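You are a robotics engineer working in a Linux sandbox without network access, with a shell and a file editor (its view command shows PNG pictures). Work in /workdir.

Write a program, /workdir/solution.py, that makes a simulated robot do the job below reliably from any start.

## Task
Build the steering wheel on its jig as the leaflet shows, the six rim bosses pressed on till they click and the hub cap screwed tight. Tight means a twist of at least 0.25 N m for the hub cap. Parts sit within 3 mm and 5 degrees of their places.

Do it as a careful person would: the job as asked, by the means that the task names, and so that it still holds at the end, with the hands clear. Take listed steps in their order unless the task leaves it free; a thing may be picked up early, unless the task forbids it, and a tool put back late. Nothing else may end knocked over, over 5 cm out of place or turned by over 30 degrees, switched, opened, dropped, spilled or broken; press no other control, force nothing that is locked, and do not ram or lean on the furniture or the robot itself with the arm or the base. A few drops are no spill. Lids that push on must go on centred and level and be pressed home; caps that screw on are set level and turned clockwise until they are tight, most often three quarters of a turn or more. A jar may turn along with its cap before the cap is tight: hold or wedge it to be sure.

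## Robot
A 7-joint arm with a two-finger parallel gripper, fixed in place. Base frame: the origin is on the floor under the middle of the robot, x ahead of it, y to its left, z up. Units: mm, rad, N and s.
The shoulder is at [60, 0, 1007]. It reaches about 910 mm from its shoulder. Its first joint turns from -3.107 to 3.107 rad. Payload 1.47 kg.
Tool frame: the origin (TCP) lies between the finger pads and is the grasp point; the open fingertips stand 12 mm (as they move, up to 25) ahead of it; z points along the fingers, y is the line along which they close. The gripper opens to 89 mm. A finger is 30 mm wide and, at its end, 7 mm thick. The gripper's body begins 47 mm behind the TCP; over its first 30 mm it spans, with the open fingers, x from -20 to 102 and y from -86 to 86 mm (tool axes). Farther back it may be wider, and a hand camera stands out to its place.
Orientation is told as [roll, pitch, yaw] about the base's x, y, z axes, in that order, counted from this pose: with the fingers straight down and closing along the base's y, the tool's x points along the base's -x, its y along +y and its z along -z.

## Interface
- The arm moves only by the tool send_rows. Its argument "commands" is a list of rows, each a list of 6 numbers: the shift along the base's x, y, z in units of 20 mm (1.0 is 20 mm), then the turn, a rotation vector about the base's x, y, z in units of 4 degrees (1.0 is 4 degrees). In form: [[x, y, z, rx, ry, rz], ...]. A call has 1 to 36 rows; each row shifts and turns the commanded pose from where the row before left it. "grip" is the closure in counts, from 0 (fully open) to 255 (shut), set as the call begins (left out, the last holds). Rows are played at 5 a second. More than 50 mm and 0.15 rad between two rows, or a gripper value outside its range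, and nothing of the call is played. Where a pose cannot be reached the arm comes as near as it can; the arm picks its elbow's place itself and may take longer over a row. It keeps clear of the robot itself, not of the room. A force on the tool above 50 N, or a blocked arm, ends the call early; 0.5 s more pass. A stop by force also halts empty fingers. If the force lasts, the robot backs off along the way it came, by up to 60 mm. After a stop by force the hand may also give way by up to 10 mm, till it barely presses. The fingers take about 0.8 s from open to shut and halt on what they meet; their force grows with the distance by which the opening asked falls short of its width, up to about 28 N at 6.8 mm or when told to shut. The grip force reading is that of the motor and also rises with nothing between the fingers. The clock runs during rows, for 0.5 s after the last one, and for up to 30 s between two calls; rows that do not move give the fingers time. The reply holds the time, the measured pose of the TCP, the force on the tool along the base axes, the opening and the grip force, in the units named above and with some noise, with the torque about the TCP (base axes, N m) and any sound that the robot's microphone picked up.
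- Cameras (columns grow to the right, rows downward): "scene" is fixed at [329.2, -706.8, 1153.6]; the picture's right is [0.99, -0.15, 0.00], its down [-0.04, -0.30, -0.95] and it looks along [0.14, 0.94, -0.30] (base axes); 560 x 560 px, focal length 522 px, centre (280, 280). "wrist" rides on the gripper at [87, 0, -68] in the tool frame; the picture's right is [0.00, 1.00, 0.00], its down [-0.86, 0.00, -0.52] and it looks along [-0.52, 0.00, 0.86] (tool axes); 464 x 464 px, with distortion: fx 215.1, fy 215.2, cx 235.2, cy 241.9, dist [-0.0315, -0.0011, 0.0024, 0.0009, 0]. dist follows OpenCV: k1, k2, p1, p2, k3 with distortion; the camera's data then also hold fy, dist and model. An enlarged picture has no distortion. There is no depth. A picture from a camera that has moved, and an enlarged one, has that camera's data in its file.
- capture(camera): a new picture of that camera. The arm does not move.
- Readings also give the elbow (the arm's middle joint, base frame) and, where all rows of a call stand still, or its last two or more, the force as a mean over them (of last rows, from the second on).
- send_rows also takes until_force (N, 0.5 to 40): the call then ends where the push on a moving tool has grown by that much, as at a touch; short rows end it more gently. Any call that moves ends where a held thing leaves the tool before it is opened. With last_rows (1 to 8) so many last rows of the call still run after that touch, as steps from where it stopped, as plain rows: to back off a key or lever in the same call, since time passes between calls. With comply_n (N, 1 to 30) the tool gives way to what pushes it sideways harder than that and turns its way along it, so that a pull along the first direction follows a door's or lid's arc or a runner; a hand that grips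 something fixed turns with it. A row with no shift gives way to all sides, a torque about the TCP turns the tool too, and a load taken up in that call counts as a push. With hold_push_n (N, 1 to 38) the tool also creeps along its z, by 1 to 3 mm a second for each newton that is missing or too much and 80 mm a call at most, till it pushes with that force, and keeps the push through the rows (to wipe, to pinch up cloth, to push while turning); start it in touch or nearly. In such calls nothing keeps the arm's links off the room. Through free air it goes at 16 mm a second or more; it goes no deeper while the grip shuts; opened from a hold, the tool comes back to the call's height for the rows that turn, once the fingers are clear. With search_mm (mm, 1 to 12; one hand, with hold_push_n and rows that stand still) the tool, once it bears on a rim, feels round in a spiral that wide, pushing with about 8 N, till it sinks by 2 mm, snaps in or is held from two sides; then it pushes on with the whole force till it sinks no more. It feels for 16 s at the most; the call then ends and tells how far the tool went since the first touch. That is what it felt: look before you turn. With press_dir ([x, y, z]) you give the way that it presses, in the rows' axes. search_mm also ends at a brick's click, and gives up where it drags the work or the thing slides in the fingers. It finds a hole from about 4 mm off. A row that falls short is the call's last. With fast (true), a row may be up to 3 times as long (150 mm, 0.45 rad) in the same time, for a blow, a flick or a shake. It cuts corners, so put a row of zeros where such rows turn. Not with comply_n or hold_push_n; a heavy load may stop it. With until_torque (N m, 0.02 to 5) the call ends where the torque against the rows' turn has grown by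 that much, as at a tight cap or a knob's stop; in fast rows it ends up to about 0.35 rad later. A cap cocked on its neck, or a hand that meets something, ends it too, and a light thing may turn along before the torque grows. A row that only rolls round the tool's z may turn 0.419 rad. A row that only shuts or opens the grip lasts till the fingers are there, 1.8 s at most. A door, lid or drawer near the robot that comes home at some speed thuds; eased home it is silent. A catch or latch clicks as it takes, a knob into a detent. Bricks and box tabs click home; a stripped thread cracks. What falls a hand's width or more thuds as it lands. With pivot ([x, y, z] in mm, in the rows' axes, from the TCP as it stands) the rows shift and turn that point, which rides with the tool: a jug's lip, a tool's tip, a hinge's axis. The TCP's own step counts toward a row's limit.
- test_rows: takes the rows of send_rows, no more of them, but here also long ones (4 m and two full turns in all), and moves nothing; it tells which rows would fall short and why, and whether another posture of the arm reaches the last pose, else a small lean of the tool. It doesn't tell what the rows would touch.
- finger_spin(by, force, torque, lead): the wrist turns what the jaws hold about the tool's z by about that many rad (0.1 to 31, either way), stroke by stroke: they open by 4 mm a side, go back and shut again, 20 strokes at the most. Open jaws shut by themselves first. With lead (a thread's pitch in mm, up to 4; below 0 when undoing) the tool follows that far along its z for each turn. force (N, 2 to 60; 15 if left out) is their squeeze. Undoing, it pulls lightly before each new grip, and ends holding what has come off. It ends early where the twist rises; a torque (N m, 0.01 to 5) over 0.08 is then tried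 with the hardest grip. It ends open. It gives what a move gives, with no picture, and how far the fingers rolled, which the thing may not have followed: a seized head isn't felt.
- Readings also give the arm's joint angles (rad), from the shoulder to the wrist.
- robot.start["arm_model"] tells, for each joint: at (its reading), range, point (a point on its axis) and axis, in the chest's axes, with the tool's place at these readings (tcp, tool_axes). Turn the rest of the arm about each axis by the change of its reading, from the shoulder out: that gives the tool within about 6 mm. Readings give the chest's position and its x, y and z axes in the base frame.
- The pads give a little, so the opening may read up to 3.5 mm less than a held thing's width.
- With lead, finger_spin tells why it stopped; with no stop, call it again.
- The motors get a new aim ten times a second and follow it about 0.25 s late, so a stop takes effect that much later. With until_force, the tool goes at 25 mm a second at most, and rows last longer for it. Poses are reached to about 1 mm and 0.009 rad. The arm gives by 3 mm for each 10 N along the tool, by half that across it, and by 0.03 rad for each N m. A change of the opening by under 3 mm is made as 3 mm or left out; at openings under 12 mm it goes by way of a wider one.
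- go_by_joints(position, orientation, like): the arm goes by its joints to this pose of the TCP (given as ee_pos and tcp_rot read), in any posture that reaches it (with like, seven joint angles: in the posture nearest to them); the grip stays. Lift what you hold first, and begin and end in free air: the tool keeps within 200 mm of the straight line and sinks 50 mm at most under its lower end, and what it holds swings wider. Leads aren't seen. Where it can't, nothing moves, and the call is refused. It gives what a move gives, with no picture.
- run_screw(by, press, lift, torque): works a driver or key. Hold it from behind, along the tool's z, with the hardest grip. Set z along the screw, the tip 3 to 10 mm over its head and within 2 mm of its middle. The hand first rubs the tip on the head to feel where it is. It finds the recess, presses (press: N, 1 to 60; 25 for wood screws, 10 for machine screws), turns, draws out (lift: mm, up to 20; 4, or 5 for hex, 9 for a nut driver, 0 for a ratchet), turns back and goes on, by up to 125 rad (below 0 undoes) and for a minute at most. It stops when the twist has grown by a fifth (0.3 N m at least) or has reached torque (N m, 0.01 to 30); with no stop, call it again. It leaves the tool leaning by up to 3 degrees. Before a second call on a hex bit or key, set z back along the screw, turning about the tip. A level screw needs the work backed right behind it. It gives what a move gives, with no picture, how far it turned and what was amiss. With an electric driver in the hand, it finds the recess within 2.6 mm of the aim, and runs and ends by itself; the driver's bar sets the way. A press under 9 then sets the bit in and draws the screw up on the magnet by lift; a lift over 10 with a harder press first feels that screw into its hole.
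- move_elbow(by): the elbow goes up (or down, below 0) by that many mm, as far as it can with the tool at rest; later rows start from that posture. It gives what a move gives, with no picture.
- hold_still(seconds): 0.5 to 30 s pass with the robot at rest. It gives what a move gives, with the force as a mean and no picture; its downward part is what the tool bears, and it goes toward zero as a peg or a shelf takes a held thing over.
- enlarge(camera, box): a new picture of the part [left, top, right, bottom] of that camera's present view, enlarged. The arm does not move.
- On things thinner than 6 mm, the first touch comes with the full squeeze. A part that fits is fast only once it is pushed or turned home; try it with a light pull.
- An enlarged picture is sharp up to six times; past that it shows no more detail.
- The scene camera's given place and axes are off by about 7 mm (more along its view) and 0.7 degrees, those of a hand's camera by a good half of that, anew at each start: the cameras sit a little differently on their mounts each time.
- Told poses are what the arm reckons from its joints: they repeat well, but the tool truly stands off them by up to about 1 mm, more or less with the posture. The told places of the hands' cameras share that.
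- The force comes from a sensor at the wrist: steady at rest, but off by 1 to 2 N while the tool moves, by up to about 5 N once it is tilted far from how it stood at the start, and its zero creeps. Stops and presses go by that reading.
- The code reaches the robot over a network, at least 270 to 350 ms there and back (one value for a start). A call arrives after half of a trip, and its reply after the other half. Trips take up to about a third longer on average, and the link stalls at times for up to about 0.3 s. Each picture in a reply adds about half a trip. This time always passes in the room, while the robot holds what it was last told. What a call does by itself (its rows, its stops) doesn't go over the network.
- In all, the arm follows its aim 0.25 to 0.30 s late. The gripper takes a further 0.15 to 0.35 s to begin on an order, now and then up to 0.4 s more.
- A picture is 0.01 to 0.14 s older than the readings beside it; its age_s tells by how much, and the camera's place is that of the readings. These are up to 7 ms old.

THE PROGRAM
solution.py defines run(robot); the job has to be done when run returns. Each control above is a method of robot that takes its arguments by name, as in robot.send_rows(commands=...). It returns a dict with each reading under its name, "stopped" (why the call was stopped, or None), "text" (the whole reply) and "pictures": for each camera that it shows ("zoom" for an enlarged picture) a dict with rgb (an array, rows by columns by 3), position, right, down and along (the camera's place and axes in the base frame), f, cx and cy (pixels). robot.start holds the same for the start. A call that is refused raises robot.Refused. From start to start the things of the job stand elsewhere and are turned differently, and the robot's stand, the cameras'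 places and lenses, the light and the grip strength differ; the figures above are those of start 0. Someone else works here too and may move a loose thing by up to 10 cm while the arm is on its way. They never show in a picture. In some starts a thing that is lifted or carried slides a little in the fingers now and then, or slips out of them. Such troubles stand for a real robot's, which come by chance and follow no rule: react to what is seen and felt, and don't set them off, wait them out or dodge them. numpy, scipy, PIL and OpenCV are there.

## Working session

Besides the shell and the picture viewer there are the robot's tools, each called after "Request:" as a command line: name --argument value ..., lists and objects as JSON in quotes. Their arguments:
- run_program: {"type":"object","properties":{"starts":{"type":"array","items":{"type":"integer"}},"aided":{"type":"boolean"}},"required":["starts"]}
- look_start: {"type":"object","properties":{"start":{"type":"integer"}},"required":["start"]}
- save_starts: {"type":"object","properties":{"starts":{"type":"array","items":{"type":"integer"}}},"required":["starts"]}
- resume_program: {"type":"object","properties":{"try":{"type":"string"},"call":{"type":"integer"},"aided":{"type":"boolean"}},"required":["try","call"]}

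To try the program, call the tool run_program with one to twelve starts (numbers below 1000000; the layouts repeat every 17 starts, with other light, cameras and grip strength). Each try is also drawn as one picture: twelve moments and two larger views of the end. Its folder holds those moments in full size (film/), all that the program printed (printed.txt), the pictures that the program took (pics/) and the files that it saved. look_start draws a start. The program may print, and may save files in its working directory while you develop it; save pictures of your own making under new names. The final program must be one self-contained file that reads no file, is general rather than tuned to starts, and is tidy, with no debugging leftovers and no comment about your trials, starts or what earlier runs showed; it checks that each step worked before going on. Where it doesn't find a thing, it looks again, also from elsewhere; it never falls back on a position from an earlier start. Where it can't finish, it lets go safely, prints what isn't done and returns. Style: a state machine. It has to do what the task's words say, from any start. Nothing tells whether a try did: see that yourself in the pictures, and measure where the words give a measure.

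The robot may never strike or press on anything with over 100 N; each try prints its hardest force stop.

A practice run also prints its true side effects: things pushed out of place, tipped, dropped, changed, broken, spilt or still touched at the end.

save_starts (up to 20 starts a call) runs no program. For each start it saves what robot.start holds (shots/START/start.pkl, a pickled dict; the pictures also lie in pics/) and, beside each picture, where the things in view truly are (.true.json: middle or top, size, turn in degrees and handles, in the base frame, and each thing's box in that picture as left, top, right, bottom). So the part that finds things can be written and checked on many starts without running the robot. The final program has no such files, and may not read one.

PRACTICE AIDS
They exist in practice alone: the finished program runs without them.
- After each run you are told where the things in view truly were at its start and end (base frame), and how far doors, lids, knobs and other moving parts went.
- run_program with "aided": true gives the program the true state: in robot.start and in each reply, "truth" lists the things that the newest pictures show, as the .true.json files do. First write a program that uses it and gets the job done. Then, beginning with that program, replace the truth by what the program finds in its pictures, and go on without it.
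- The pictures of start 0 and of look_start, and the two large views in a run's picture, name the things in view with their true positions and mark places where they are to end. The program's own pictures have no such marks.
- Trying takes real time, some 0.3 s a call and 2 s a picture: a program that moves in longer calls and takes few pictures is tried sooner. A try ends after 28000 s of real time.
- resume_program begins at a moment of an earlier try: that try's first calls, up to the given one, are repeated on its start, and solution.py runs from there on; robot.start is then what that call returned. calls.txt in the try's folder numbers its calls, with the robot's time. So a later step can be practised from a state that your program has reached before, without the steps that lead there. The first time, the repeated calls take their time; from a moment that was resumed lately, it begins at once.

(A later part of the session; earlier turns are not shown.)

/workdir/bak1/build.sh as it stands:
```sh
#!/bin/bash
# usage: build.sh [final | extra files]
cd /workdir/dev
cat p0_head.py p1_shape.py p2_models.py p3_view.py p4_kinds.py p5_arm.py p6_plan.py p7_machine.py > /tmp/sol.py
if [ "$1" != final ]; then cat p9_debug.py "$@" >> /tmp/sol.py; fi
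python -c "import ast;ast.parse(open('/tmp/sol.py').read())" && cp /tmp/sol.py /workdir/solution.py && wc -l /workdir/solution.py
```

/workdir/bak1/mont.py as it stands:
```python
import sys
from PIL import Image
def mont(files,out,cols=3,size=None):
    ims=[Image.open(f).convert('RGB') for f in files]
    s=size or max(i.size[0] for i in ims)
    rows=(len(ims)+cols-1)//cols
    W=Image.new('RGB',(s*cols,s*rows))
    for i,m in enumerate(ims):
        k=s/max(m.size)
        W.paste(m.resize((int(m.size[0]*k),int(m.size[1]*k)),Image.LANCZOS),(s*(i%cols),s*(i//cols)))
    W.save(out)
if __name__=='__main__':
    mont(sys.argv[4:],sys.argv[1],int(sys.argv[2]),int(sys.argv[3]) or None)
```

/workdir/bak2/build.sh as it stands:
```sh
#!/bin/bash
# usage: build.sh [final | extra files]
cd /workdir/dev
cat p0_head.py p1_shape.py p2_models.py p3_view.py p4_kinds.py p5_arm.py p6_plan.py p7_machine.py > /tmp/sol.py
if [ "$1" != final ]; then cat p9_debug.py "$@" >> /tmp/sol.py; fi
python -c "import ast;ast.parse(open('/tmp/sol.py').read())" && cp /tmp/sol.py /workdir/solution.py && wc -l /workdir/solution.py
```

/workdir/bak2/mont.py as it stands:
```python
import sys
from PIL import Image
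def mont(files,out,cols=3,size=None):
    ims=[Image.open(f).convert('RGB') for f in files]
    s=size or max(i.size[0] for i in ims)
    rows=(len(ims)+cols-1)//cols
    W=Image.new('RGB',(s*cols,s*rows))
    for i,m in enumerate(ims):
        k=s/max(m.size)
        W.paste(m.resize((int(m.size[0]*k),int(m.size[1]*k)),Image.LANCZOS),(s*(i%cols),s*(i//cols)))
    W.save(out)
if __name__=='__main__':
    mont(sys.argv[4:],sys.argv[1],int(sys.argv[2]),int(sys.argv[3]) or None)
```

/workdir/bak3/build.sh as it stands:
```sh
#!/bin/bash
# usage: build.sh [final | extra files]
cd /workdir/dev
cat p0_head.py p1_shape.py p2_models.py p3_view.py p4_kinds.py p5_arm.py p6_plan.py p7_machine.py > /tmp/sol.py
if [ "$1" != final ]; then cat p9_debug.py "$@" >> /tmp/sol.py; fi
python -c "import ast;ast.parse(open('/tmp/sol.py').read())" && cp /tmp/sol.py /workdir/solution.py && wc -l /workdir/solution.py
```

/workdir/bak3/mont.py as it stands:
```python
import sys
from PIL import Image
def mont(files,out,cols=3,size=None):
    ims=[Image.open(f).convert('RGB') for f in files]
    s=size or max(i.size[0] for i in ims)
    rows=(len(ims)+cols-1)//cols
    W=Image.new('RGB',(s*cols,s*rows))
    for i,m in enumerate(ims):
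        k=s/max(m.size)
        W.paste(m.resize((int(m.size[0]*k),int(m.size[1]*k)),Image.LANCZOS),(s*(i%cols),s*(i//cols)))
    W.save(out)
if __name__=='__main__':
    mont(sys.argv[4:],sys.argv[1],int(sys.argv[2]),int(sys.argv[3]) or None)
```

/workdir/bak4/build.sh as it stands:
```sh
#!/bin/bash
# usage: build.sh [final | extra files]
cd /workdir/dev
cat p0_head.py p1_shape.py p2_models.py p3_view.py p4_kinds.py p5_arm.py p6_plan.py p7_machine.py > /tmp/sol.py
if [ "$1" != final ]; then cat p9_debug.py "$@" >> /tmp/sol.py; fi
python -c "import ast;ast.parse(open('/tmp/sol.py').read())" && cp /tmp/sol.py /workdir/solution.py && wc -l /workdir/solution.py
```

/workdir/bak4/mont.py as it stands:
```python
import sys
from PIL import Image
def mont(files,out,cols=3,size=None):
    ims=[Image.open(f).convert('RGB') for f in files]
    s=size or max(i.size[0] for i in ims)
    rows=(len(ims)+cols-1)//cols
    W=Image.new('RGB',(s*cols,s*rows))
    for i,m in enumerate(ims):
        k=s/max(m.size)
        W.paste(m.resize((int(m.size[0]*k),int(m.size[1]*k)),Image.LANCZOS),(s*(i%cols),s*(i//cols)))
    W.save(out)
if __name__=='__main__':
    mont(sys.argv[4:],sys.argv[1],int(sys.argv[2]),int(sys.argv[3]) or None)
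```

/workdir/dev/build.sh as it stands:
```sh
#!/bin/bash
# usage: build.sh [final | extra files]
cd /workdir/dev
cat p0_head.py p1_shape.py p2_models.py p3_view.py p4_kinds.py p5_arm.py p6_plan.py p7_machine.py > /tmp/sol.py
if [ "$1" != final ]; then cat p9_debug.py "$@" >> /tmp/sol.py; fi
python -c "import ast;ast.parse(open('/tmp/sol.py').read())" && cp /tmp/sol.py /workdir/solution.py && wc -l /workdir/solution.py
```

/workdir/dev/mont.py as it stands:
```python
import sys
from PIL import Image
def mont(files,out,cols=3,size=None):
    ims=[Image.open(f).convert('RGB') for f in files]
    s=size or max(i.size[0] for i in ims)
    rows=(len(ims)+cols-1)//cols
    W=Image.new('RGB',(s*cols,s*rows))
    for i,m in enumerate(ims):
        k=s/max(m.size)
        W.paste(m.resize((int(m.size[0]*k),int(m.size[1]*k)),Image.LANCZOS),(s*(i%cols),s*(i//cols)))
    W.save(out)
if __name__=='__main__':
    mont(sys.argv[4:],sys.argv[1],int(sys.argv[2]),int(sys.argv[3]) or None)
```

Request:
run_program --starts '[110,111,112,113,114,115,116,117]'

```text
start 110: the program ran to its end; ended at 1138 s after 623 calls; force stops 0; side effects: none; picture: runs/038_start110/film.png
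truly, at the start (base frame, mm): wheel spoke middle [168.0, 452.0, 753.0], turned -86.0 degrees; wheel spoke middle [44.0, 533.0, 753.0], turned -132.0 degrees; wheel spoke middle [-95.0, 618.0, 753.0], turned 138.0 degrees; wheel spoke middle [291.0, 653.0, 753.0], turned -141.0 degrees; wheel spoke middle [174.0, 662.0, 753.0], turned -133.0 degrees; wheel spoke middle [104.0, 760.0, 753.0], turned -109.0 degrees; rim segment middle [404.0, 154.0, 750.0], turned -50.0 degrees; rim segment middle [457.0, 77.0, 750.0], turned 105.0 degrees; rim segment middle [825.0, 174.0, 750.0], turned -24.0 degrees; rim segment middle [546.0, 278.0, 750.0], turned -158.0 degrees; rim segment middle [719.0, 300.0, 750.0], turned -12.0 degrees; rim segment middle [546.0, 129.0, 750.0], turned 46.0 degrees; rim boss middle [681.0, -37.0, 746.0], turned -101.0 degrees; rim boss middle [613.0, 186.0, 746.0], turned 90.0 degrees; rim boss middle [700.0, 109.0, 746.0], turned -27.0 degrees; rim boss middle [567.0, 446.0, 746.0], turned -71.0 degrees
truly, at the end (base frame, mm): wheel spoke middle [321.0, 254.0, 771.0], turned -105.0 degrees; wheel spoke middle [438.0, 371.0, 771.0], turned 15.0 degrees; wheel spoke middle [371.0, 438.0, 771.0], turned 75.0 degrees; wheel spoke middle [413.0, 279.0, 771.0], turned -45.0 degrees; wheel spoke middle [254.0, 322.0, 771.0], turned -165.0 degrees; wheel spoke middle [279.0, 414.0, 771.0], turned 135.0 degrees; rim segment middle [373.0, 247.0, 768.0], turned -75.0 degrees; rim segment middle [246.0, 373.0, 768.0], turned 165.0 degrees; rim segment middle [273.0, 273.0, 768.0], turned -135.0 degrees; rim segment middle [446.0, 319.0, 768.0], turned -15.0 degrees; rim segment middle [420.0, 419.0, 768.0], turned 45.0 degrees; rim segment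 middle [320.0, 447.0, 768.0], turned 105.0 degrees; rim boss middle [450.0, 374.0, 784.0], turned -63.0 degrees; rim boss middle [242.0, 318.0, 784.0], turned 133.0 degrees; rim boss middle [270.0, 423.0, 784.0], turned 18.0 degrees; rim boss middle [374.0, 451.0, 784.0], turned -129.0 degrees
INSERT: the spoke isn't seen in the hand
PARK: a move fell short: out of reach
CARRY: a move fell short: stopped in row 5: the held thing left the tool; the commanded pose is now the measured one
CARRY: a move fell short: stopped in row 4: the held thing left the tool; the commanded pose is now the measured one
spoke: done
rim segment: done
rim boss: done
hub cap: done

start 111: the program ran to its end; ended at 1210 s after 616 calls; force stops 0; side effects: none; picture: runs/038_start111/film.png
truly, at the start (base frame, mm): wheel spoke middle [148.0, 444.0, 753.0], turned -132.0 degrees; wheel spoke middle [70.0, 500.0, 753.0], turned -126.0 degrees; wheel spoke middle [-79.0, 618.0, 753.0], turned -166.0 degrees; wheel spoke middle [220.0, 410.0, 753.0], turned -131.0 degrees; wheel spoke middle [204.0, 633.0, 753.0], turned -150.0 degrees; wheel spoke middle [130.0, 744.0, 753.0], turned -100.0 degrees; rim segment middle [751.0, 280.0, 750.0], turned 105.0 degrees; rim segment middle [611.0, -35.0, 750.0], turned 126.0 degrees; rim segment middle [724.0, -107.0, 750.0], turned -76.0 degrees; rim segment middle [278.0, 164.0, 750.0], turned -156.0 degrees; rim segment middle [625.0, 199.0, 750.0], turned 41.0 degrees; rim segment middle [699.0, 135.0, 750.0], turned -52.0 degrees; rim boss middle [753.0, 36.0, 746.0], turned -131.0 degrees; rim boss middle [435.0, 127.0, 746.0], turned 178.0 degrees; rim boss middle [825.0, 178.0, 746.0], turned 64.0 degrees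; rim boss middle [491.0, 108.0, 746.0], turned -98.0 degrees
truly, at the end (base frame, mm): wheel spoke middle [357.0, 219.0, 771.0], turned -105.0 degrees; wheel spoke middle [315.0, 378.0, 771.0], turned 135.0 degrees; wheel spoke middle [473.0, 335.0, 771.0], turned 15.0 degrees; wheel spoke middle [290.0, 286.0, 771.0], turned -165.0 degrees; wheel spoke middle [407.0, 403.0, 771.0], turned 75.0 degrees; wheel spoke middle [449.0, 243.0, 771.0], turned -45.0 degrees; rim segment middle [309.0, 238.0, 768.0], turned -135.0 degrees; rim segment middle [283.0, 338.0, 768.0], turned 164.0 degrees; rim segment middle [409.0, 211.0, 768.0], turned -75.0 degrees; rim segment middle [455.0, 384.0, 768.0], turned 44.0 degrees; rim segment middle [356.0, 411.0, 768.0], turned 105.0 degrees; rim segment middle [482.0, 284.0, 768.0], turned -15.0 degrees; rim boss middle [306.0, 387.0, 784.0], turned -71.0 degrees; rim boss middle [278.0, 283.0, 784.0], turned -18.0 degrees; rim boss middle [486.0, 339.0, 784.0], turned 95.0 degrees; rim boss middle [458.0, 234.0, 784.0], turned -81.0 degrees
CARRY: a move fell short: stopped in row 8: the held thing left the tool; the commanded pose is now the measured one
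CARRY: a move fell short: stopped in row 5: the held thing left the tool; the commanded pose is now the measured one
spoke: done
rim segment: done
rim boss: done
hub cap: done

start 112: the program ran to its end; ended at 1105 s after 599 calls; force stops 0; side effects: none; picture: runs/038_start112/film.png
truly, at the start (base frame, mm): wheel spoke middle [329.0, 333.0, 753.0], turned -111.0 degrees; wheel spoke middle [374.0, 472.0, 753.0], turned -167.0 degrees; wheel spoke middle [416.0, 665.0, 753.0], turned 83.0 degrees; wheel spoke middle [612.0, 412.0, 753.0], turned -173.0 degrees; wheel spoke middle [580.0, 500.0, 753.0], turned -179.0 degrees; wheel spoke middle [597.0, 609.0, 753.0], turned 160.0 degrees; rim segment middle [328.0, -40.0, 750.0], turned 4.0 degrees; rim segment middle [590.0, -201.0, 750.0], turned 163.0 degrees; rim segment middle [765.0, -193.0, 750.0], turned -161.0 degrees; rim segment middle [582.0, -85.0, 750.0], turned 116.0 degrees; rim segment middle [334.0, -224.0, 750.0], turned -121.0 degrees; rim segment middle [474.0, -366.0, 750.0], turned 138.0 degrees; rim boss middle [331.0, -342.0, 746.0], turned -25.0 degrees; rim boss middle [480.0, -142.0, 746.0], turned 42.0 degrees; rim boss middle [679.0, -126.0, 746.0], turned -7.0 degrees; rim boss middle [520.0, -230.0, 746.0], turned -118.0 degrees
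truly, at the end (base frame, mm): wheel spoke middle [357.0, 102.0, 771.0], turned -150.0 degrees; wheel spoke middle [522.0, 197.0, 771.0], turned 30.0 degrees; wheel spoke middle [522.0, 102.0, 771.0], turned -30.0 degrees; wheel spoke middle [357.0, 197.0, 771.0], turned 150.0 degrees; wheel spoke middle [440.0, 55.0, 771.0], turned -90.0 degrees; wheel spoke middle [440.0, 245.0, 771.0], turned 90.0 degrees; rim segment middle [491.0, 239.0, 768.0], turned 60.0 degrees; rim segment middle [388.0, 60.0, 768.0], turned -119.0 degrees; rim segment middle [543.0, 150.0, 768.0], turned 0.0 degrees; rim segment middle [388.0, 239.0, 768.0], turned 120.0 degrees; rim segment middle [491.0, 61.0, 768.0], turned -60.0 degrees; rim segment middle [337.0, 150.0, 768.0], turned 179.0 degrees; rim boss middle [440.0, 42.0, 784.0], turned 21.0 degrees; rim boss middle [533.0, 96.0, 784.0], turned 72.0 degrees; rim boss middle [346.0, 204.0, 784.0], turned 36.0 degrees; rim boss middle [440.0, 258.0, 784.0], turned -58.0 degrees
INSERT: the spoke has slid in the hand
CARRY: a move fell short: stopped in row 6: the held thing left the tool; the commanded pose is now the measured one
GRIP: a move fell short: stopped in row 4: the held thing left the tool; the commanded pose is now the measured one
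CARRY: a move fell short: stopped in row 1: the held thing left the tool; the commanded pose is now the measured one
spoke: done
rim segment: done
rim boss: done
hub cap: done

start 113: the program ran to its end; ended at 1031 s after 561 calls; force stops 0; side effects: none; picture: runs/038_start113/film.png
truly, at the start (base frame, mm): wheel spoke middle [114.0, 402.0, 753.0], turned -2.0 degrees; wheel spoke middle [35.0, 549.0, 753.0], turned -135.0 degrees; wheel spoke middle [-65.0, 681.0, 753.0], turned -29.0 degrees; wheel spoke middle [251.0, 619.0, 753.0], turned -135.0 degrees; wheel spoke middle [195.0, 679.0, 753.0], turned 47.0 degrees; wheel spoke middle [123.0, 780.0, 753.0], turned -152.0 degrees; rim segment middle [483.0, 230.0, 750.0], turned 137.0 degrees; rim segment middle [713.0, -62.0, 750.0], turned -58.0 degrees; rim segment middle [513.0, 53.0, 750.0], turned -51.0 degrees; rim segment middle [591.0, 327.0, 750.0], turned -54.0 degrees; rim segment middle [781.0, 42.0, 750.0], turned -157.0 degrees; rim segment middle [731.0, 322.0, 750.0], turned -83.0 degrees; rim boss middle [621.0, 9.0, 746.0], turned 3.0 degrees; rim boss middle [582.0, 115.0, 746.0], turned -71.0 degrees; rim boss middle [896.0, 181.0, 746.0], turned 50.0 degrees; rim boss middle [810.0, 282.0, 746.0], turned 54.0 degrees
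truly, at the end (base frame, mm): wheel spoke middle [438.0, 371.0, 771.0], turned 15.0 degrees; wheel spoke middle [255.0, 322.0, 771.0], turned -165.0 degrees; wheel spoke middle [414.0, 278.0, 771.0], turned -45.0 degrees; wheel spoke middle [322.0, 254.0, 771.0], turned -105.0 degrees; wheel spoke middle [371.0, 438.0, 771.0], turned 75.0 degrees; wheel spoke middle [279.0, 413.0, 771.0], turned 135.0 degrees; rim segment middle [247.0, 373.0, 768.0], turned 165.0 degrees; rim segment middle [320.0, 446.0, 768.0], turned 106.0 degrees; rim segment middle [446.0, 319.0, 768.0], turned -15.0 degrees; rim segment middle [374.0, 246.0, 768.0], turned -74.0 degrees; rim segment middle [420.0, 419.0, 768.0], turned 45.0 degrees; rim segment middle [273.0, 273.0, 768.0], turned -135.0 degrees; rim boss middle [243.0, 318.0, 784.0], turned 63.0 degrees; rim boss middle [450.0, 374.0, 784.0], turned -41.0 degrees; rim boss middle [423.0, 269.0, 784.0], turned 66.0 degrees; rim boss middle [375.0, 451.0, 784.0], turned 103.0 degrees
INSERT: the rim segment has slid in the hand
GRIP: a move fell short: stopped in row 4: the held thing left the tool; the commanded pose is now the measured one
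INSERT: the hub cap has slid in the hand
spoke: done
rim segment: done
rim boss: done
hub cap: done

start 114: the program ran to its end; ended at 999 s after 525 calls; force stops 0; side effects: none; picture: runs/038_start114/film.png
truly, at the start (base frame, mm): wheel spoke middle [383.0, 481.0, 753.0], turned -105.0 degrees; wheel spoke middle [262.0, 525.0, 753.0], turned -82.0 degrees; wheel spoke middle [516.0, 634.0, 753.0], turned -90.0 degrees; wheel spoke middle [368.0, 329.0, 753.0], turned -160.0 degrees; wheel spoke middle [581.0, 475.0, 753.0], turned -178.0 degrees; wheel spoke middle [622.0, 621.0, 753.0], turned -123.0 degrees; rim segment middle [318.0, -122.0, 750.0], turned -171.0 degrees; rim segment middle [609.0, -207.0, 750.0], turned -106.0 degrees; rim segment middle [449.0, -398.0, 750.0], turned 78.0 degrees; rim segment middle [285.0, 15.0, 750.0], turned 165.0 degrees; rim segment middle [513.0, -207.0, 750.0], turned 1.0 degrees; rim segment middle [684.0, -318.0, 750.0], turned -91.0 degrees; rim boss middle [378.0, -253.0, 746.0], turned -40.0 degrees; rim boss middle [417.0, -163.0, 746.0], turned -128.0 degrees; rim boss middle [303.0, -368.0, 746.0], turned -175.0 degrees; rim boss middle [506.0, -317.0, 746.0], turned 139.0 degrees
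truly, at the end (base frame, mm): wheel spoke middle [357.0, 102.0, 771.0], turned -150.0 degrees; wheel spoke middle [522.0, 197.0, 771.0], turned 30.0 degrees; wheel spoke middle [440.0, 55.0, 771.0], turned -90.0 degrees; wheel spoke middle [358.0, 198.0, 771.0], turned 150.0 degrees; wheel spoke middle [522.0, 103.0, 771.0], turned -30.0 degrees; wheel spoke middle [440.0, 245.0, 771.0], turned 90.0 degrees; rim segment middle [543.0, 150.0, 768.0], turned 0.0 degrees; rim segment middle [491.0, 61.0, 768.0], turned -60.0 degrees; rim segment middle [492.0, 239.0, 768.0], turned 60.0 degrees; rim segment middle [388.0, 240.0, 768.0], turned 120.0 degrees; rim segment middle [336.0, 150.0, 768.0], turned 180.0 degrees; rim segment middle [388.0, 60.0, 768.0], turned -120.0 degrees; rim boss middle [440.0, 42.0, 784.0], turned 3.0 degrees; rim boss middle [533.0, 204.0, 784.0], turned -69.0 degrees; rim boss middle [346.0, 96.0, 784.0], turned -99.0 degrees; rim boss middle [346.0, 204.0, 784.0], turned -161.0 degrees
spoke: done
rim segment: done
rim boss: done
hub cap: done

start 115: the program ran to its end; ended at 961 s after 516 calls; force stops 0; side effects: none; picture: runs/038_start115/film.png
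truly, at the start (base frame, mm): wheel spoke middle [420.0, 166.0, 753.0], turned -173.0 degrees; wheel spoke middle [377.0, 305.0, 753.0], turned 179.0 degrees; wheel spoke middle [371.0, 412.0, 753.0], turned 175.0 degrees; wheel spoke middle [572.0, 270.0, 753.0], turned -175.0 degrees; wheel spoke middle [553.0, 358.0, 753.0], turned 175.0 degrees; wheel spoke middle [563.0, 516.0, 753.0], turned -57.0 degrees; rim segment middle [335.0, -202.0, 750.0], turned -115.0 degrees; rim segment middle [339.0, -289.0, 750.0], turned -85.0 degrees; rim segment middle [344.0, -551.0, 750.0], turned 172.0 degrees; rim segment middle [523.0, -210.0, 750.0], turned 5.0 degrees; rim segment middle [603.0, -352.0, 750.0], turned 39.0 degrees; rim segment middle [610.0, -186.0, 750.0], turned -172.0 degrees; rim boss middle [278.0, -413.0, 746.0], turned -13.0 degrees; rim boss middle [300.0, -365.0, 746.0], turned -157.0 degrees; rim boss middle [691.0, -309.0, 746.0], turned 136.0 degrees; rim boss middle [718.0, -381.0, 746.0], turned 91.0 degrees
truly, at the end (base frame, mm): wheel spoke middle [357.0, 48.0, 771.0], turned 150.0 degrees; wheel spoke middle [522.0, 48.0, 771.0], turned 30.0 degrees; wheel spoke middle [522.0, -47.0, 771.0], turned -30.0 degrees; wheel spoke middle [357.0, -47.0, 771.0], turned -150.0 degrees; wheel spoke middle [440.0, 95.0, 771.0], turned 90.0 degrees; wheel spoke middle [440.0, -96.0, 771.0], turned -90.0 degrees; rim segment middle [388.0, -89.0, 768.0], turned -120.0 degrees; rim segment middle [543.0, 0.0, 768.0], turned 0.0 degrees; rim segment middle [492.0, -89.0, 768.0], turned -60.0 degrees; rim segment middle [491.0, 89.0, 768.0], turned 61.0 degrees; rim segment middle [388.0, 89.0, 768.0], turned 119.0 degrees; rim segment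 middle [336.0, 0.0, 768.0], turned -180.0 degrees; rim boss middle [440.0, -108.0, 784.0], turned 31.0 degrees; rim boss middle [440.0, 108.0, 784.0], turned -87.0 degrees; rim boss middle [346.0, 54.0, 784.0], turned -179.0 degrees; rim boss middle [533.0, 54.0, 784.0], turned 116.0 degrees
GRIP: the rim segment has been moved
PARK: a move fell short: stopped in row 4: the held thing left the tool; the commanded pose is now the measured one
spoke: done
rim segment: done
rim boss: done
hub cap: done

start 116: the program ran to its end; ended at 992 s after 540 calls; force stops 0; side effects: none; picture: runs/038_start116/film.png
truly, at the start (base frame, mm): wheel spoke middle [385.0, 660.0, 753.0], turned -171.0 degrees; wheel spoke middle [361.0, 382.0, 753.0], turned -51.0 degrees; wheel spoke middle [376.0, 531.0, 753.0], turned 174.0 degrees; wheel spoke middle [536.0, 411.0, 753.0], turned -171.0 degrees; wheel spoke middle [550.0, 491.0, 753.0], turned -180.0 degrees; wheel spoke middle [586.0, 621.0, 753.0], turned -151.0 degrees; rim segment middle [319.0, -49.0, 750.0], turned -173.0 degrees; rim segment middle [338.0, -157.0, 750.0], turned -92.0 degrees; rim segment middle [382.0, -222.0, 750.0], turned -80.0 degrees; rim segment middle [603.0, -47.0, 750.0], turned 66.0 degrees; rim segment middle [422.0, -18.0, 750.0], turned 89.0 degrees; rim segment middle [660.0, -385.0, 750.0], turned 6.0 degrees; rim boss middle [520.0, -152.0, 746.0], turned -83.0 degrees; rim boss middle [485.0, -86.0, 746.0], turned -84.0 degrees; rim boss middle [272.0, 60.0, 746.0], turned 136.0 degrees; rim boss middle [400.0, -281.0, 746.0], turned -94.0 degrees
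truly, at the end (base frame, mm): wheel spoke middle [440.0, 55.0, 771.0], turned -90.0 degrees; wheel spoke middle [522.0, 197.0, 771.0], turned 30.0 degrees; wheel spoke middle [358.0, 197.0, 771.0], turned 150.0 degrees; wheel spoke middle [357.0, 102.0, 771.0], turned -150.0 degrees; wheel spoke middle [522.0, 102.0, 771.0], turned -30.0 degrees; wheel spoke middle [440.0, 245.0, 771.0], turned 90.0 degrees; rim segment middle [337.0, 150.0, 768.0], turned 179.0 degrees; rim segment middle [492.0, 61.0, 768.0], turned -60.0 degrees; rim segment middle [388.0, 61.0, 768.0], turned -120.0 degrees; rim segment middle [388.0, 239.0, 768.0], turned 120.0 degrees; rim segment middle [491.0, 239.0, 768.0], turned 60.0 degrees; rim segment middle [543.0, 149.0, 768.0], turned 0.0 degrees; rim boss middle [440.0, 258.0, 784.0], turned -40.0 degrees; rim boss middle [347.0, 204.0, 784.0], turned -40.0 degrees; rim boss middle [533.0, 96.0, 784.0], turned 135.0 degrees; rim boss middle [440.0, 42.0, 784.0], turned -44.0 degrees
INSERT: the spoke has slid in the hand
INSERT: the rim segment has slid in the hand
spoke: done
rim segment: done
rim boss: done
hub cap: done

start 117: the program ran to its end; ended at 2438 s after 1124 calls; force stops 0; side effects: none; picture: runs/038_start117/film.png
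truly, at the start (base frame, mm): wheel spoke middle [70.0, 535.0, 753.0], turned -44.0 degrees; wheel spoke middle [180.0, 408.0, 753.0], turned -113.0 degrees; wheel spoke middle [-28.0, 529.0, 753.0], turned 132.0 degrees; wheel spoke middle [299.0, 676.0, 753.0], turned 48.0 degrees; wheel spoke middle [132.0, 661.0, 753.0], turned -156.0 degrees; wheel spoke middle [-54.0, 686.0, 753.0], turned 43.0 degrees; rim segment middle [551.0, 10.0, 750.0], turned 140.0 degrees; rim segment middle [568.0, 386.0, 750.0], turned -46.0 degrees; rim segment middle [750.0, 342.0, 750.0], turned -9.0 degrees; rim segment middle [509.0, 223.0, 750.0], turned -162.0 degrees; rim segment middle [653.0, -95.0, 750.0], turned 58.0 degrees; rim segment middle [673.0, 121.0, 750.0], turned 110.0 degrees; rim boss middle [501.0, 37.0, 746.0], turned -136.0 degrees; rim boss middle [440.0, 173.0, 746.0], turned -2.0 degrees; rim boss middle [350.0, 156.0, 746.0], turned -138.0 degrees; rim boss middle [768.0, 84.0, 746.0], turned -53.0 degrees
truly, at the end (base frame, mm): wheel spoke middle [255.0, 322.0, 771.0], turned -165.0 degrees; wheel spoke middle [321.0, 254.0, 771.0], turned -105.0 degrees; wheel spoke middle [438.0, 371.0, 771.0], turned 15.0 degrees; wheel spoke middle [371.0, 438.0, 771.0], turned 75.0 degrees; wheel spoke middle [414.0, 279.0, 771.0], turned -45.0 degrees; wheel spoke middle [279.0, 414.0, 771.0], turned 135.0 degrees; rim segment middle [319.0, 446.0, 768.0], turned 105.0 degrees; rim segment middle [374.0, 246.0, 768.0], turned -75.0 degrees; rim segment middle [419.0, 420.0, 768.0], turned 45.0 degrees; rim segment middle [273.0, 273.0, 768.0], turned -135.0 degrees; rim segment middle [247.0, 374.0, 768.0], turned 166.0 degrees; rim segment middle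 [446.0, 320.0, 768.0], turned -14.0 degrees; rim boss middle [450.0, 375.0, 784.0], turned -90.0 degrees; rim boss middle [423.0, 270.0, 784.0], turned -3.0 degrees; rim boss middle [243.0, 318.0, 784.0], turned -106.0 degrees; rim boss middle [374.0, 451.0, 784.0], turned 8.0 degrees
LOOK: the spoke isn't where it was
LOOK: the spoke isn't where it was
LOOK: the spoke isn't where it was
INSERT: the spoke stays 10.3 mm over its seat
CHECK: the rim segment isn't seen on its seat
INSERT: a move fell short: stopped in row 6: the force on the tool changed by as much as was asked; the commanded pose now lies on the row's line, as far along as the tool got
INSERT: a move fell short: stopped in row 6: the force on the tool changed by as much as was asked; the commanded pose now lies on the row's line, as far along as the tool got
INSERT: a move fell short: stopped in row 6: the force on the tool changed by as much as was asked; the commanded pose now lies on the row's line, as far along as the tool got
INSERT: the rim segment stays 10.8 mm over its seat
INSERT: the rim segment stays 10.6 mm over its seat
INSERT: the rim segment stays 10.5 mm over its seat
INSERT: the rim segment stays 10.3 mm over its seat
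INSERT: the rim segment stays 11.2 mm over its seat
INSERT: the rim segment stays 10.9 mm over its seat
LOOK: the rim segment isn't where it was
INSERT: the rim segment stays 10.8 mm over its seat
INSERT: the rim segment stays 10.7 mm over its seat
INSERT: the rim segment stays 11.0 mm over its seat
CARRY: a move fell short: stopped in row 4: the held thing left the tool; the commanded pose is now the measured one
INSERT: the rim segment has slid in the hand
CARRY: a move fell short: stopped in row 6: the held thing left the tool; the commanded pose is now the measured one
INSERT: the rim boss stays 4.7 mm over its seat
spoke: done
rim segment: done
rim boss: done
hub cap: done
```

View /workdir/runs/038_start117/film.png

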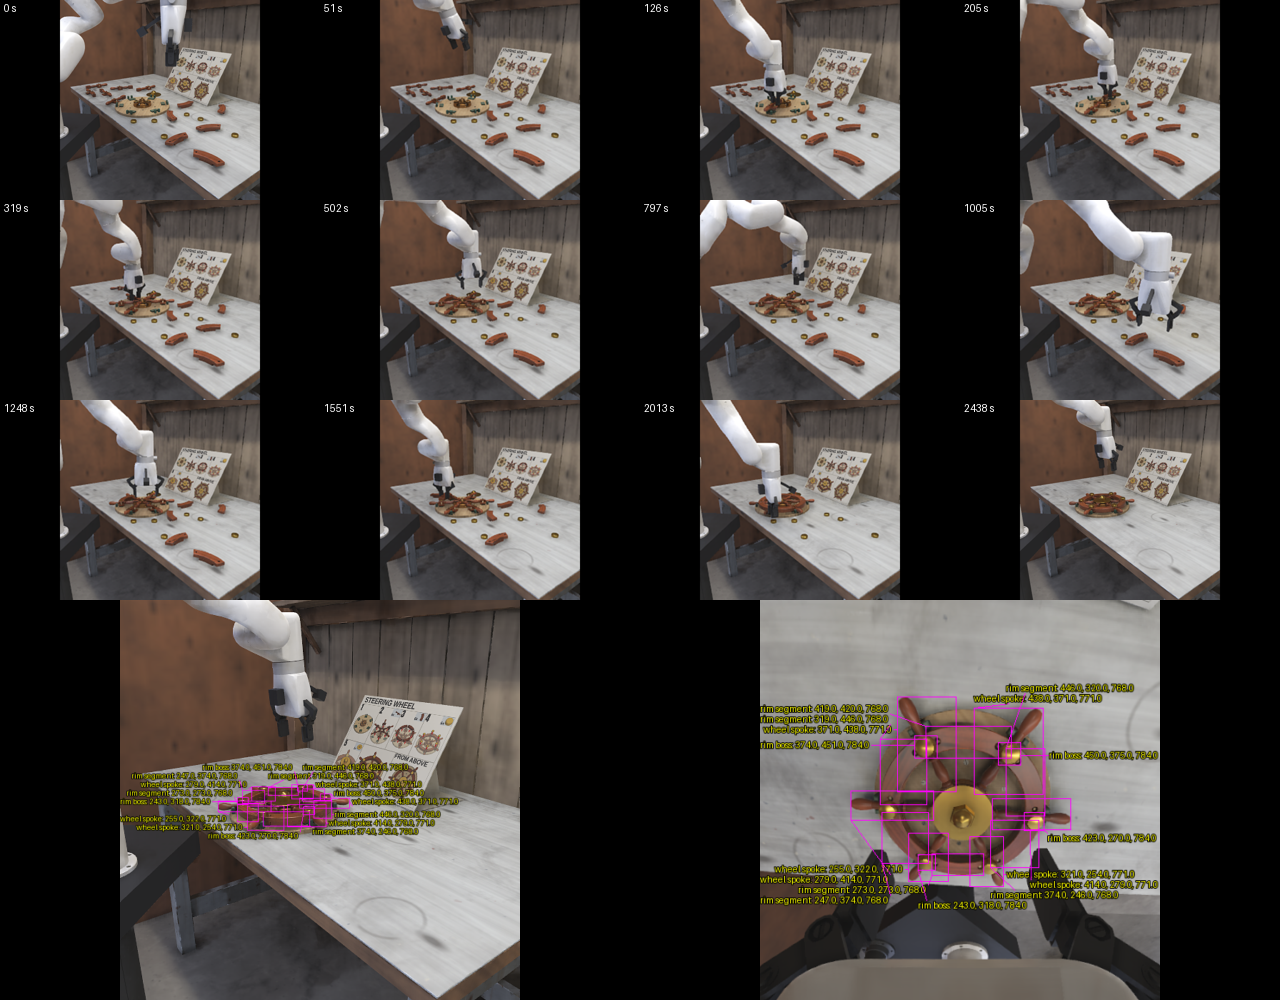

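```bash
cd /workdir/runs/038_start117; ls; ls pics | wc -l; ls pics | head -20; head -5 calls.txt; cp /workdir/solution.py /workdir/fallback_038.py
```

```text
calls.txt
film
film.png
pics
printed.txt
solution.py
994
000_scene.json
000_scene.png
000_wrist.json
000_wrist.png
001_scene.json
001_scene.png
003_zoom.json
003_zoom.png
006_zoom.json
006_zoom.png
008_zoom.json
008_zoom.png
011_zoom.json
011_zoom.png
013_zoom.json
013_zoom.png
016_zoom.json
016_zoom.png
023_zoom.json
023_zoom.png
1 0.2 s capture
2 4.8 s go_by_joints
3 5.1 s enlarge
4 10.7 s send_rows
5 10.9 s enlarge
```

```bash
cd /workdir/runs/038_start117; f=$(ls pics/*zoom.png | awk 'NR%14==3' | head -15); echo $f; python /workdir/dev/mont.py /tmp/m.jpg 5 300 $f
```

```text
pics/008_zoom.png pics/035_zoom.png pics/052_zoom.png pics/075_zoom.png pics/1015_zoom.png pics/1077_zoom.png pics/1119_zoom.png pics/1167_zoom.png pics/127_zoom.png pics/162_zoom.png pics/207_zoom.png pics/250_zoom.png pics/287_zoom.png pics/312_zoom.png pics/330_zoom.png
```

View /tmp/m.jpg

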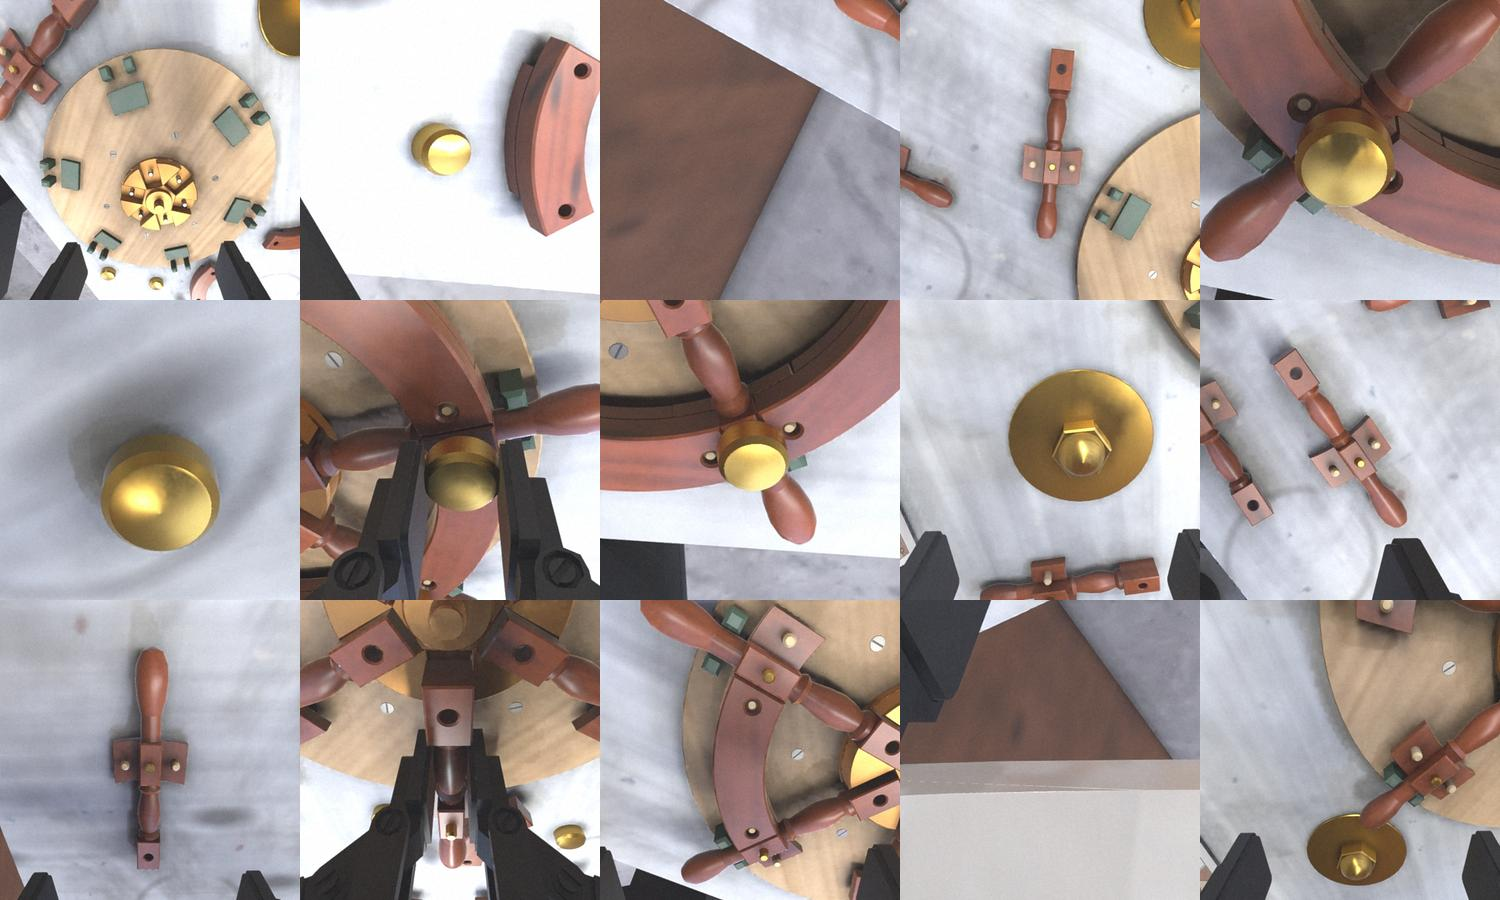

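```bash
cd /workdir/dev; ./build.sh
```

```text
2145 /workdir/solution.py
```

Request:
run_program --starts '[117,118,119,120]'

```text
start 117: the program ran to its end; ended at 963 s after 526 calls; force stops 0; side effects: none; picture: runs/039_start117/film.png
truly, at the start (base frame, mm): wheel spoke middle [70.0, 535.0, 753.0], turned -44.0 degrees; wheel spoke middle [180.0, 408.0, 753.0], turned -113.0 degrees; wheel spoke middle [-28.0, 529.0, 753.0], turned 132.0 degrees; wheel spoke middle [299.0, 676.0, 753.0], turned 48.0 degrees; wheel spoke middle [132.0, 661.0, 753.0], turned -156.0 degrees; wheel spoke middle [-54.0, 686.0, 753.0], turned 43.0 degrees; rim segment middle [551.0, 10.0, 750.0], turned 140.0 degrees; rim segment middle [568.0, 386.0, 750.0], turned -46.0 degrees; rim segment middle [750.0, 342.0, 750.0], turned -9.0 degrees; rim segment middle [509.0, 223.0, 750.0], turned -162.0 degrees; rim segment middle [653.0, -95.0, 750.0], turned 58.0 degrees; rim segment middle [673.0, 121.0, 750.0], turned 110.0 degrees; rim boss middle [501.0, 37.0, 746.0], turned -136.0 degrees; rim boss middle [440.0, 173.0, 746.0], turned -2.0 degrees; rim boss middle [350.0, 156.0, 746.0], turned -138.0 degrees; rim boss middle [768.0, 84.0, 746.0], turned -53.0 degrees
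truly, at the end (base frame, mm): wheel spoke middle [255.0, 322.0, 771.0], turned -165.0 degrees; wheel spoke middle [322.0, 254.0, 771.0], turned -105.0 degrees; wheel spoke middle [438.0, 371.0, 771.0], turned 15.0 degrees; wheel spoke middle [371.0, 438.0, 771.0], turned 75.0 degrees; wheel spoke middle [414.0, 279.0, 771.0], turned -45.0 degrees; wheel spoke middle [279.0, 413.0, 771.0], turned 135.0 degrees; rim segment middle [274.0, 273.0, 768.0], turned -136.0 degrees; rim segment middle [374.0, 246.0, 768.0], turned -75.0 degrees; rim segment middle [419.0, 420.0, 768.0], turned 45.0 degrees; rim segment middle [446.0, 320.0, 768.0], turned -15.0 degrees; rim segment middle [319.0, 447.0, 768.0], turned 106.0 degrees; rim segment middle [247.0, 373.0, 768.0], turned 165.0 degrees; rim boss middle [451.0, 374.0, 784.0], turned -89.0 degrees; rim boss middle [423.0, 270.0, 784.0], turned -2.0 degrees; rim boss middle [242.0, 318.0, 784.0], turned -106.0 degrees; rim boss middle [374.0, 451.0, 784.0], turned 8.0 degrees
72 LOOK: the spoke isn't where it was
103 LOOK: the spoke isn't where it was
269 LOOK: the rim segment isn't where it was
526 spoke: done
526 rim segment: done
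526 rim boss: done
526 hub cap: done

start 118: the program ran to its end; ended at 911 s after 477 calls; force stops 0; side effects: none; picture: runs/039_start118/film.png
truly, at the start (base frame, mm): wheel spoke middle [327.0, 218.0, 753.0], turned -80.0 degrees; wheel spoke middle [384.0, 347.0, 753.0], turned -177.0 degrees; wheel spoke middle [378.0, 505.0, 753.0], turned 140.0 degrees; wheel spoke middle [541.0, 261.0, 753.0], turned -178.0 degrees; wheel spoke middle [654.0, 341.0, 753.0], turned 171.0 degrees; wheel spoke middle [548.0, 458.0, 753.0], turned -159.0 degrees; rim segment middle [352.0, -233.0, 750.0], turned -85.0 degrees; rim segment middle [601.0, -339.0, 750.0], turned -63.0 degrees; rim segment middle [372.0, -366.0, 750.0], turned 22.0 degrees; rim segment middle [543.0, -488.0, 750.0], turned -3.0 degrees; rim segment middle [461.0, -284.0, 750.0], turned 169.0 degrees; rim segment middle [565.0, -224.0, 750.0], turned -150.0 degrees; rim boss middle [287.0, -161.0, 746.0], turned 63.0 degrees; rim boss middle [312.0, -453.0, 746.0], turned -174.0 degrees; rim boss middle [354.0, -153.0, 746.0], turned -163.0 degrees; rim boss middle [369.0, -489.0, 746.0], turned -75.0 degrees
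truly, at the end (base frame, mm): wheel spoke middle [522.0, 48.0, 771.0], turned 30.0 degrees; wheel spoke middle [440.0, 96.0, 771.0], turned 90.0 degrees; wheel spoke middle [522.0, -48.0, 771.0], turned -30.0 degrees; wheel spoke middle [358.0, 47.0, 771.0], turned 150.0 degrees; wheel spoke middle [440.0, -95.0, 771.0], turned -90.0 degrees; wheel spoke middle [358.0, -48.0, 771.0], turned -150.0 degrees; rim segment middle [492.0, -89.0, 768.0], turned -60.0 degrees; rim segment middle [543.0, 0.0, 768.0], turned 0.0 degrees; rim segment middle [389.0, 90.0, 768.0], turned 120.0 degrees; rim segment middle [492.0, 90.0, 768.0], turned 59.0 degrees; rim segment middle [337.0, 0.0, 768.0], turned 180.0 degrees; rim segment middle [389.0, -90.0, 768.0], turned -120.0 degrees; rim boss middle [347.0, 53.0, 784.0], turned 109.0 degrees; rim boss middle [440.0, -108.0, 784.0], turned -129.0 degrees; rim boss middle [347.0, -54.0, 784.0], turned -148.0 degrees; rim boss middle [440.0, 109.0, 784.0], turned 1.0 degrees
477 spoke: done
477 rim segment: done
477 rim boss: done
477 hub cap: done

start 119: the program ran to its end; ended at 969 s after 517 calls; force stops 0; side effects: none; picture: runs/039_start119/film.png
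truly, at the start (base frame, mm): wheel spoke middle [128.0, 434.0, 753.0], turned 108.0 degrees; wheel spoke middle [29.0, 527.0, 753.0], turned -134.0 degrees; wheel spoke middle [-30.0, 705.0, 753.0], turned -33.0 degrees; wheel spoke middle [232.0, 601.0, 753.0], turned -131.0 degrees; wheel spoke middle [174.0, 643.0, 753.0], turned -135.0 degrees; wheel spoke middle [76.0, 789.0, 753.0], turned -178.0 degrees; rim segment middle [582.0, -10.0, 750.0], turned -41.0 degrees; rim segment middle [549.0, 286.0, 750.0], turned 6.0 degrees; rim segment middle [497.0, 58.0, 750.0], turned 87.0 degrees; rim segment middle [574.0, 169.0, 750.0], turned 140.0 degrees; rim segment middle [773.0, 235.0, 750.0], turned -114.0 degrees; rim segment middle [719.0, -83.0, 750.0], turned 135.0 degrees; rim boss middle [596.0, 93.0, 746.0], turned 96.0 degrees; rim boss middle [391.0, 97.0, 746.0], turned 121.0 degrees; rim boss middle [723.0, 115.0, 746.0], turned 141.0 degrees; rim boss middle [634.0, 247.0, 746.0], turned 88.0 degrees
truly, at the end (base frame, mm): wheel spoke middle [371.0, 438.0, 771.0], turned 75.0 degrees; wheel spoke middle [438.0, 371.0, 771.0], turned 15.0 degrees; wheel spoke middle [414.0, 279.0, 771.0], turned -45.0 degrees; wheel spoke middle [321.0, 254.0, 771.0], turned -105.0 degrees; wheel spoke middle [255.0, 322.0, 771.0], turned -165.0 degrees; wheel spoke middle [279.0, 414.0, 771.0], turned 135.0 degrees; rim segment middle [373.0, 247.0, 768.0], turned -74.0 degrees; rim segment middle [446.0, 320.0, 768.0], turned -15.0 degrees; rim segment middle [247.0, 373.0, 768.0], turned 165.0 degrees; rim segment middle [319.0, 447.0, 768.0], turned 105.0 degrees; rim segment middle [420.0, 420.0, 768.0], turned 45.0 degrees; rim segment middle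 [274.0, 274.0, 768.0], turned -136.0 degrees; rim boss middle [270.0, 423.0, 784.0], turned 141.0 degrees; rim boss middle [242.0, 319.0, 784.0], turned 167.0 degrees; rim boss middle [318.0, 242.0, 784.0], turned 172.0 degrees; rim boss middle [423.0, 270.0, 784.0], turned 88.0 degrees
305 GRIP: the rim boss has been moved
491 INSERT: the hub cap stays 5.9 mm over its seat
500 INSERT: the hub cap stays 5.8 mm over its seat
517 spoke: done
517 rim segment: done
517 rim boss: done
517 hub cap: done

start 120: the program ran to its end; ended at 1043 s after 562 calls; force stops 0; side effects: none; picture: runs/039_start120/film.png
truly, at the start (base frame, mm): wheel spoke middle [345.0, 309.0, 753.0], turned -178.0 degrees; wheel spoke middle [369.0, 403.0, 753.0], turned -169.0 degrees; wheel spoke middle [370.0, 574.0, 753.0], turned -59.0 degrees; wheel spoke middle [690.0, 367.0, 753.0], turned -77.0 degrees; wheel spoke middle [298.0, 184.0, 753.0], turned 55.0 degrees; wheel spoke middle [512.0, 591.0, 753.0], turned -97.0 degrees; rim segment middle [405.0, -506.0, 750.0], turned 167.0 degrees; rim segment middle [318.0, -309.0, 750.0], turned 2.0 degrees; rim segment middle [456.0, -276.0, 750.0], turned 128.0 degrees; rim segment middle [472.0, -173.0, 750.0], turned -97.0 degrees; rim segment middle [317.0, -184.0, 750.0], turned 102.0 degrees; rim segment middle [664.0, -267.0, 750.0], turned -113.0 degrees; rim boss middle [499.0, -373.0, 746.0], turned 163.0 degrees; rim boss middle [325.0, -83.0, 746.0], turned 55.0 degrees; rim boss middle [564.0, -244.0, 746.0], turned 164.0 degrees; rim boss middle [371.0, -331.0, 746.0], turned 81.0 degrees
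truly, at the end (base frame, mm): wheel spoke middle [357.0, 98.0, 771.0], turned 150.0 degrees; wheel spoke middle [358.0, 3.0, 771.0], turned -150.0 degrees; wheel spoke middle [522.0, 3.0, 771.0], turned -30.0 degrees; wheel spoke middle [440.0, 145.0, 771.0], turned 90.0 degrees; wheel spoke middle [523.0, 98.0, 771.0], turned 30.0 degrees; wheel spoke middle [440.0, -45.0, 771.0], turned -90.0 degrees; rim segment middle [491.0, -39.0, 768.0], turned -60.0 degrees; rim segment middle [336.0, 51.0, 768.0], turned -180.0 degrees; rim segment middle [492.0, 140.0, 768.0], turned 60.0 degrees; rim segment middle [389.0, -40.0, 768.0], turned -120.0 degrees; rim segment middle [388.0, 140.0, 768.0], turned 120.0 degrees; rim segment middle [543.0, 50.0, 768.0], turned 0.0 degrees; rim boss middle [346.0, 104.0, 784.0], turned -132.0 degrees; rim boss middle [440.0, 158.0, 784.0], turned 84.0 degrees; rim boss middle [534.0, 104.0, 784.0], turned -156.0 degrees; rim boss middle [347.0, -4.0, 784.0], turned 118.0 degrees
152 LOOK: the spoke isn't where it was
276 CARRY: stopped in row 6: the held thing left the tool
310 PARK: stopped in row 1: the held thing left the tool
562 spoke: done
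562 rim segment: done
562 rim boss: done
562 hub cap: done
```

```bash
cd /workdir/runs/038_start117; ls pics/*zoom.png | sed 's/pics.//; s/_zoom.png//' | sort -n | tr '\n' ' ' | cut -c1-1500; echo; cat pics/287_zoom.json | head -40 | tr -d '\n ' | cut -c1-600; echo; sed -n 270,290p calls.txt | tr '\n' ';'; cat /workdir/dev/mont.py
```

```text
003 006 008 011 013 016 023 025 026 027 029 030 031 032 033 034 035 036 037 038 040 041 042 043 044 047 048 049 050 051 052 055 056 057 058 059 060 061 062 065 066 068 070 074 075 076 079 081 084 087 089 094 096 099 106 109 112 113 114 117 119 122 124 127 129 132 134 137 141 143 146 152 155 158 159 160 161 162 165 167 171 174 176 178 185 187 189 194 196 198 205 207 209 214 216 218 225 227 229 234 236 238 243 245 248 250 256 258 259 260 261 262 264 266 268 270 274 277 279 287 290 291 293 294 296 300 302 305 306 307 308 310 311 312 313 314 315 317 318 319 320 322 323 324 325 326 327 330 332 334 337 339 341 344 346 348 351 353 355 357 358 359 360 361 362 365 367 368 369 370 371 372 373 374 375 376 377 379 383 385 388 389 390 391 392 393 394 395 396 397 399 401 403 406 410 412 414 415 416 419 420 421 422 423 424 425 426 427 429 431 433 436 438 440 442 444 447 449 451 453 456 458 460 462 463 465 467 469 472 474 475 476 477 478 479 480 482 484 486 490 492 494 496 498 500 504 506 508 510 512 514 517 518 520 522 524 526 528 532 537 539 540 541 543 545 547 549 551 554 556 558 559 560 561 562 563 564 566 568 570 575 577 579 581 583 585 589 591 594 596 599 601 605 612 614 615 617 619 621 623 624 626 628 630 633 634 636 638 640 642 643 644 646 648 649 650 651 652 654 658 660 663 665 669 671 673 678 680 682 687 689 691 697 703 705 707 711 713 716 721 723 725 731 733 735 739 741 743 749 751 753 757 759 761 766 768 770 776 778 780 786 788 791 792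 793 795 797 801 803 805 807 812 814 816 821 

{"position":[264.0,453.3,923.1],"right":[0.9666,-0.2561,0.0043],"down":[-0.2225,-0.8312,0.5094],"along":[-0.1268,-0.4934,-0.8605],"f":494.3,"cx":223.3,"cy":270.6,"age_s":0.051}

270 456.6 s send_rows;271 456.9 s enlarge;272 457.7 s enlarge;273 458.2 s enlarge;274 458.7 s enlarge;275 459.2 s enlarge;276 459.7 s enlarge;277 462.2 s send_rows;278 462.5 s enlarge;279 463.9 s enlarge;280 464.4 s enlarge;281 464.9 s enlarge;282 467.8 s send_rows;283 468.1 s enlarge;284 469.1 s enlarge;285 469.7 s enlarge;286 470.2 s enlarge;287 470.7 s enlarge;288 471.2 s enlarge;289 476.5 s send_rows;290 476.8 s enlarge;import sys
from PIL import Image
def mont(files,out,cols=3,size=None):
    ims=[Image.open(f).convert('RGB') for f in files]
    s=size or max(i.size[0] for i in ims)
    rows=(len(ims)+cols-1)//cols
    W=Image.new('RGB',(s*cols,s*rows))
    for i,m in enumerate(ims):
        k=s/max(m.size)
        W.paste(m.resize((int(m.size[0]*k),int(m.size[1]*k)),Image.LANCZOS),(s*(i%cols),s*(i//cols)))
    W.save(out)
if __name__=='__main__':
    mont(sys.argv[4:],sys.argv[1],int(sys.argv[2]),int(sys.argv[3]) or None)
```

```bash
cd /workdir/runs/038_start117; cat > /tmp/mm.py <<'E'
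import sys,cv2,numpy as np
d=sys.argv[1]; cols=int(sys.argv[2]); s=int(sys.argv[3]); ims=[]
for n in sys.argv[4:]:
    im=cv2.resize(cv2.imread(f'/workdir/runs/{d}/pics/{int(n):03d}_zoom.png'),(s,s),interpolation=cv2.INTER_AREA); cv2.putText(im,n,(3,16),0,0.6,(0,255,255),2); ims.append(im)
while len(ims)%cols: ims.append(np.zeros_like(ims[0]))
cv2.imwrite('/tmp/m.jpg',np.vstack([np.hstack(ims[i:i+cols]) for i in range(0,len(ims),cols)]))
E
python /tmp/mm.py 038_start117 6 250 268 270 274 277 279 287 290 291 293 294 296 300 302 305 306 307 330 332 334 337 339 341 344 346
```

```text
(no output)
```

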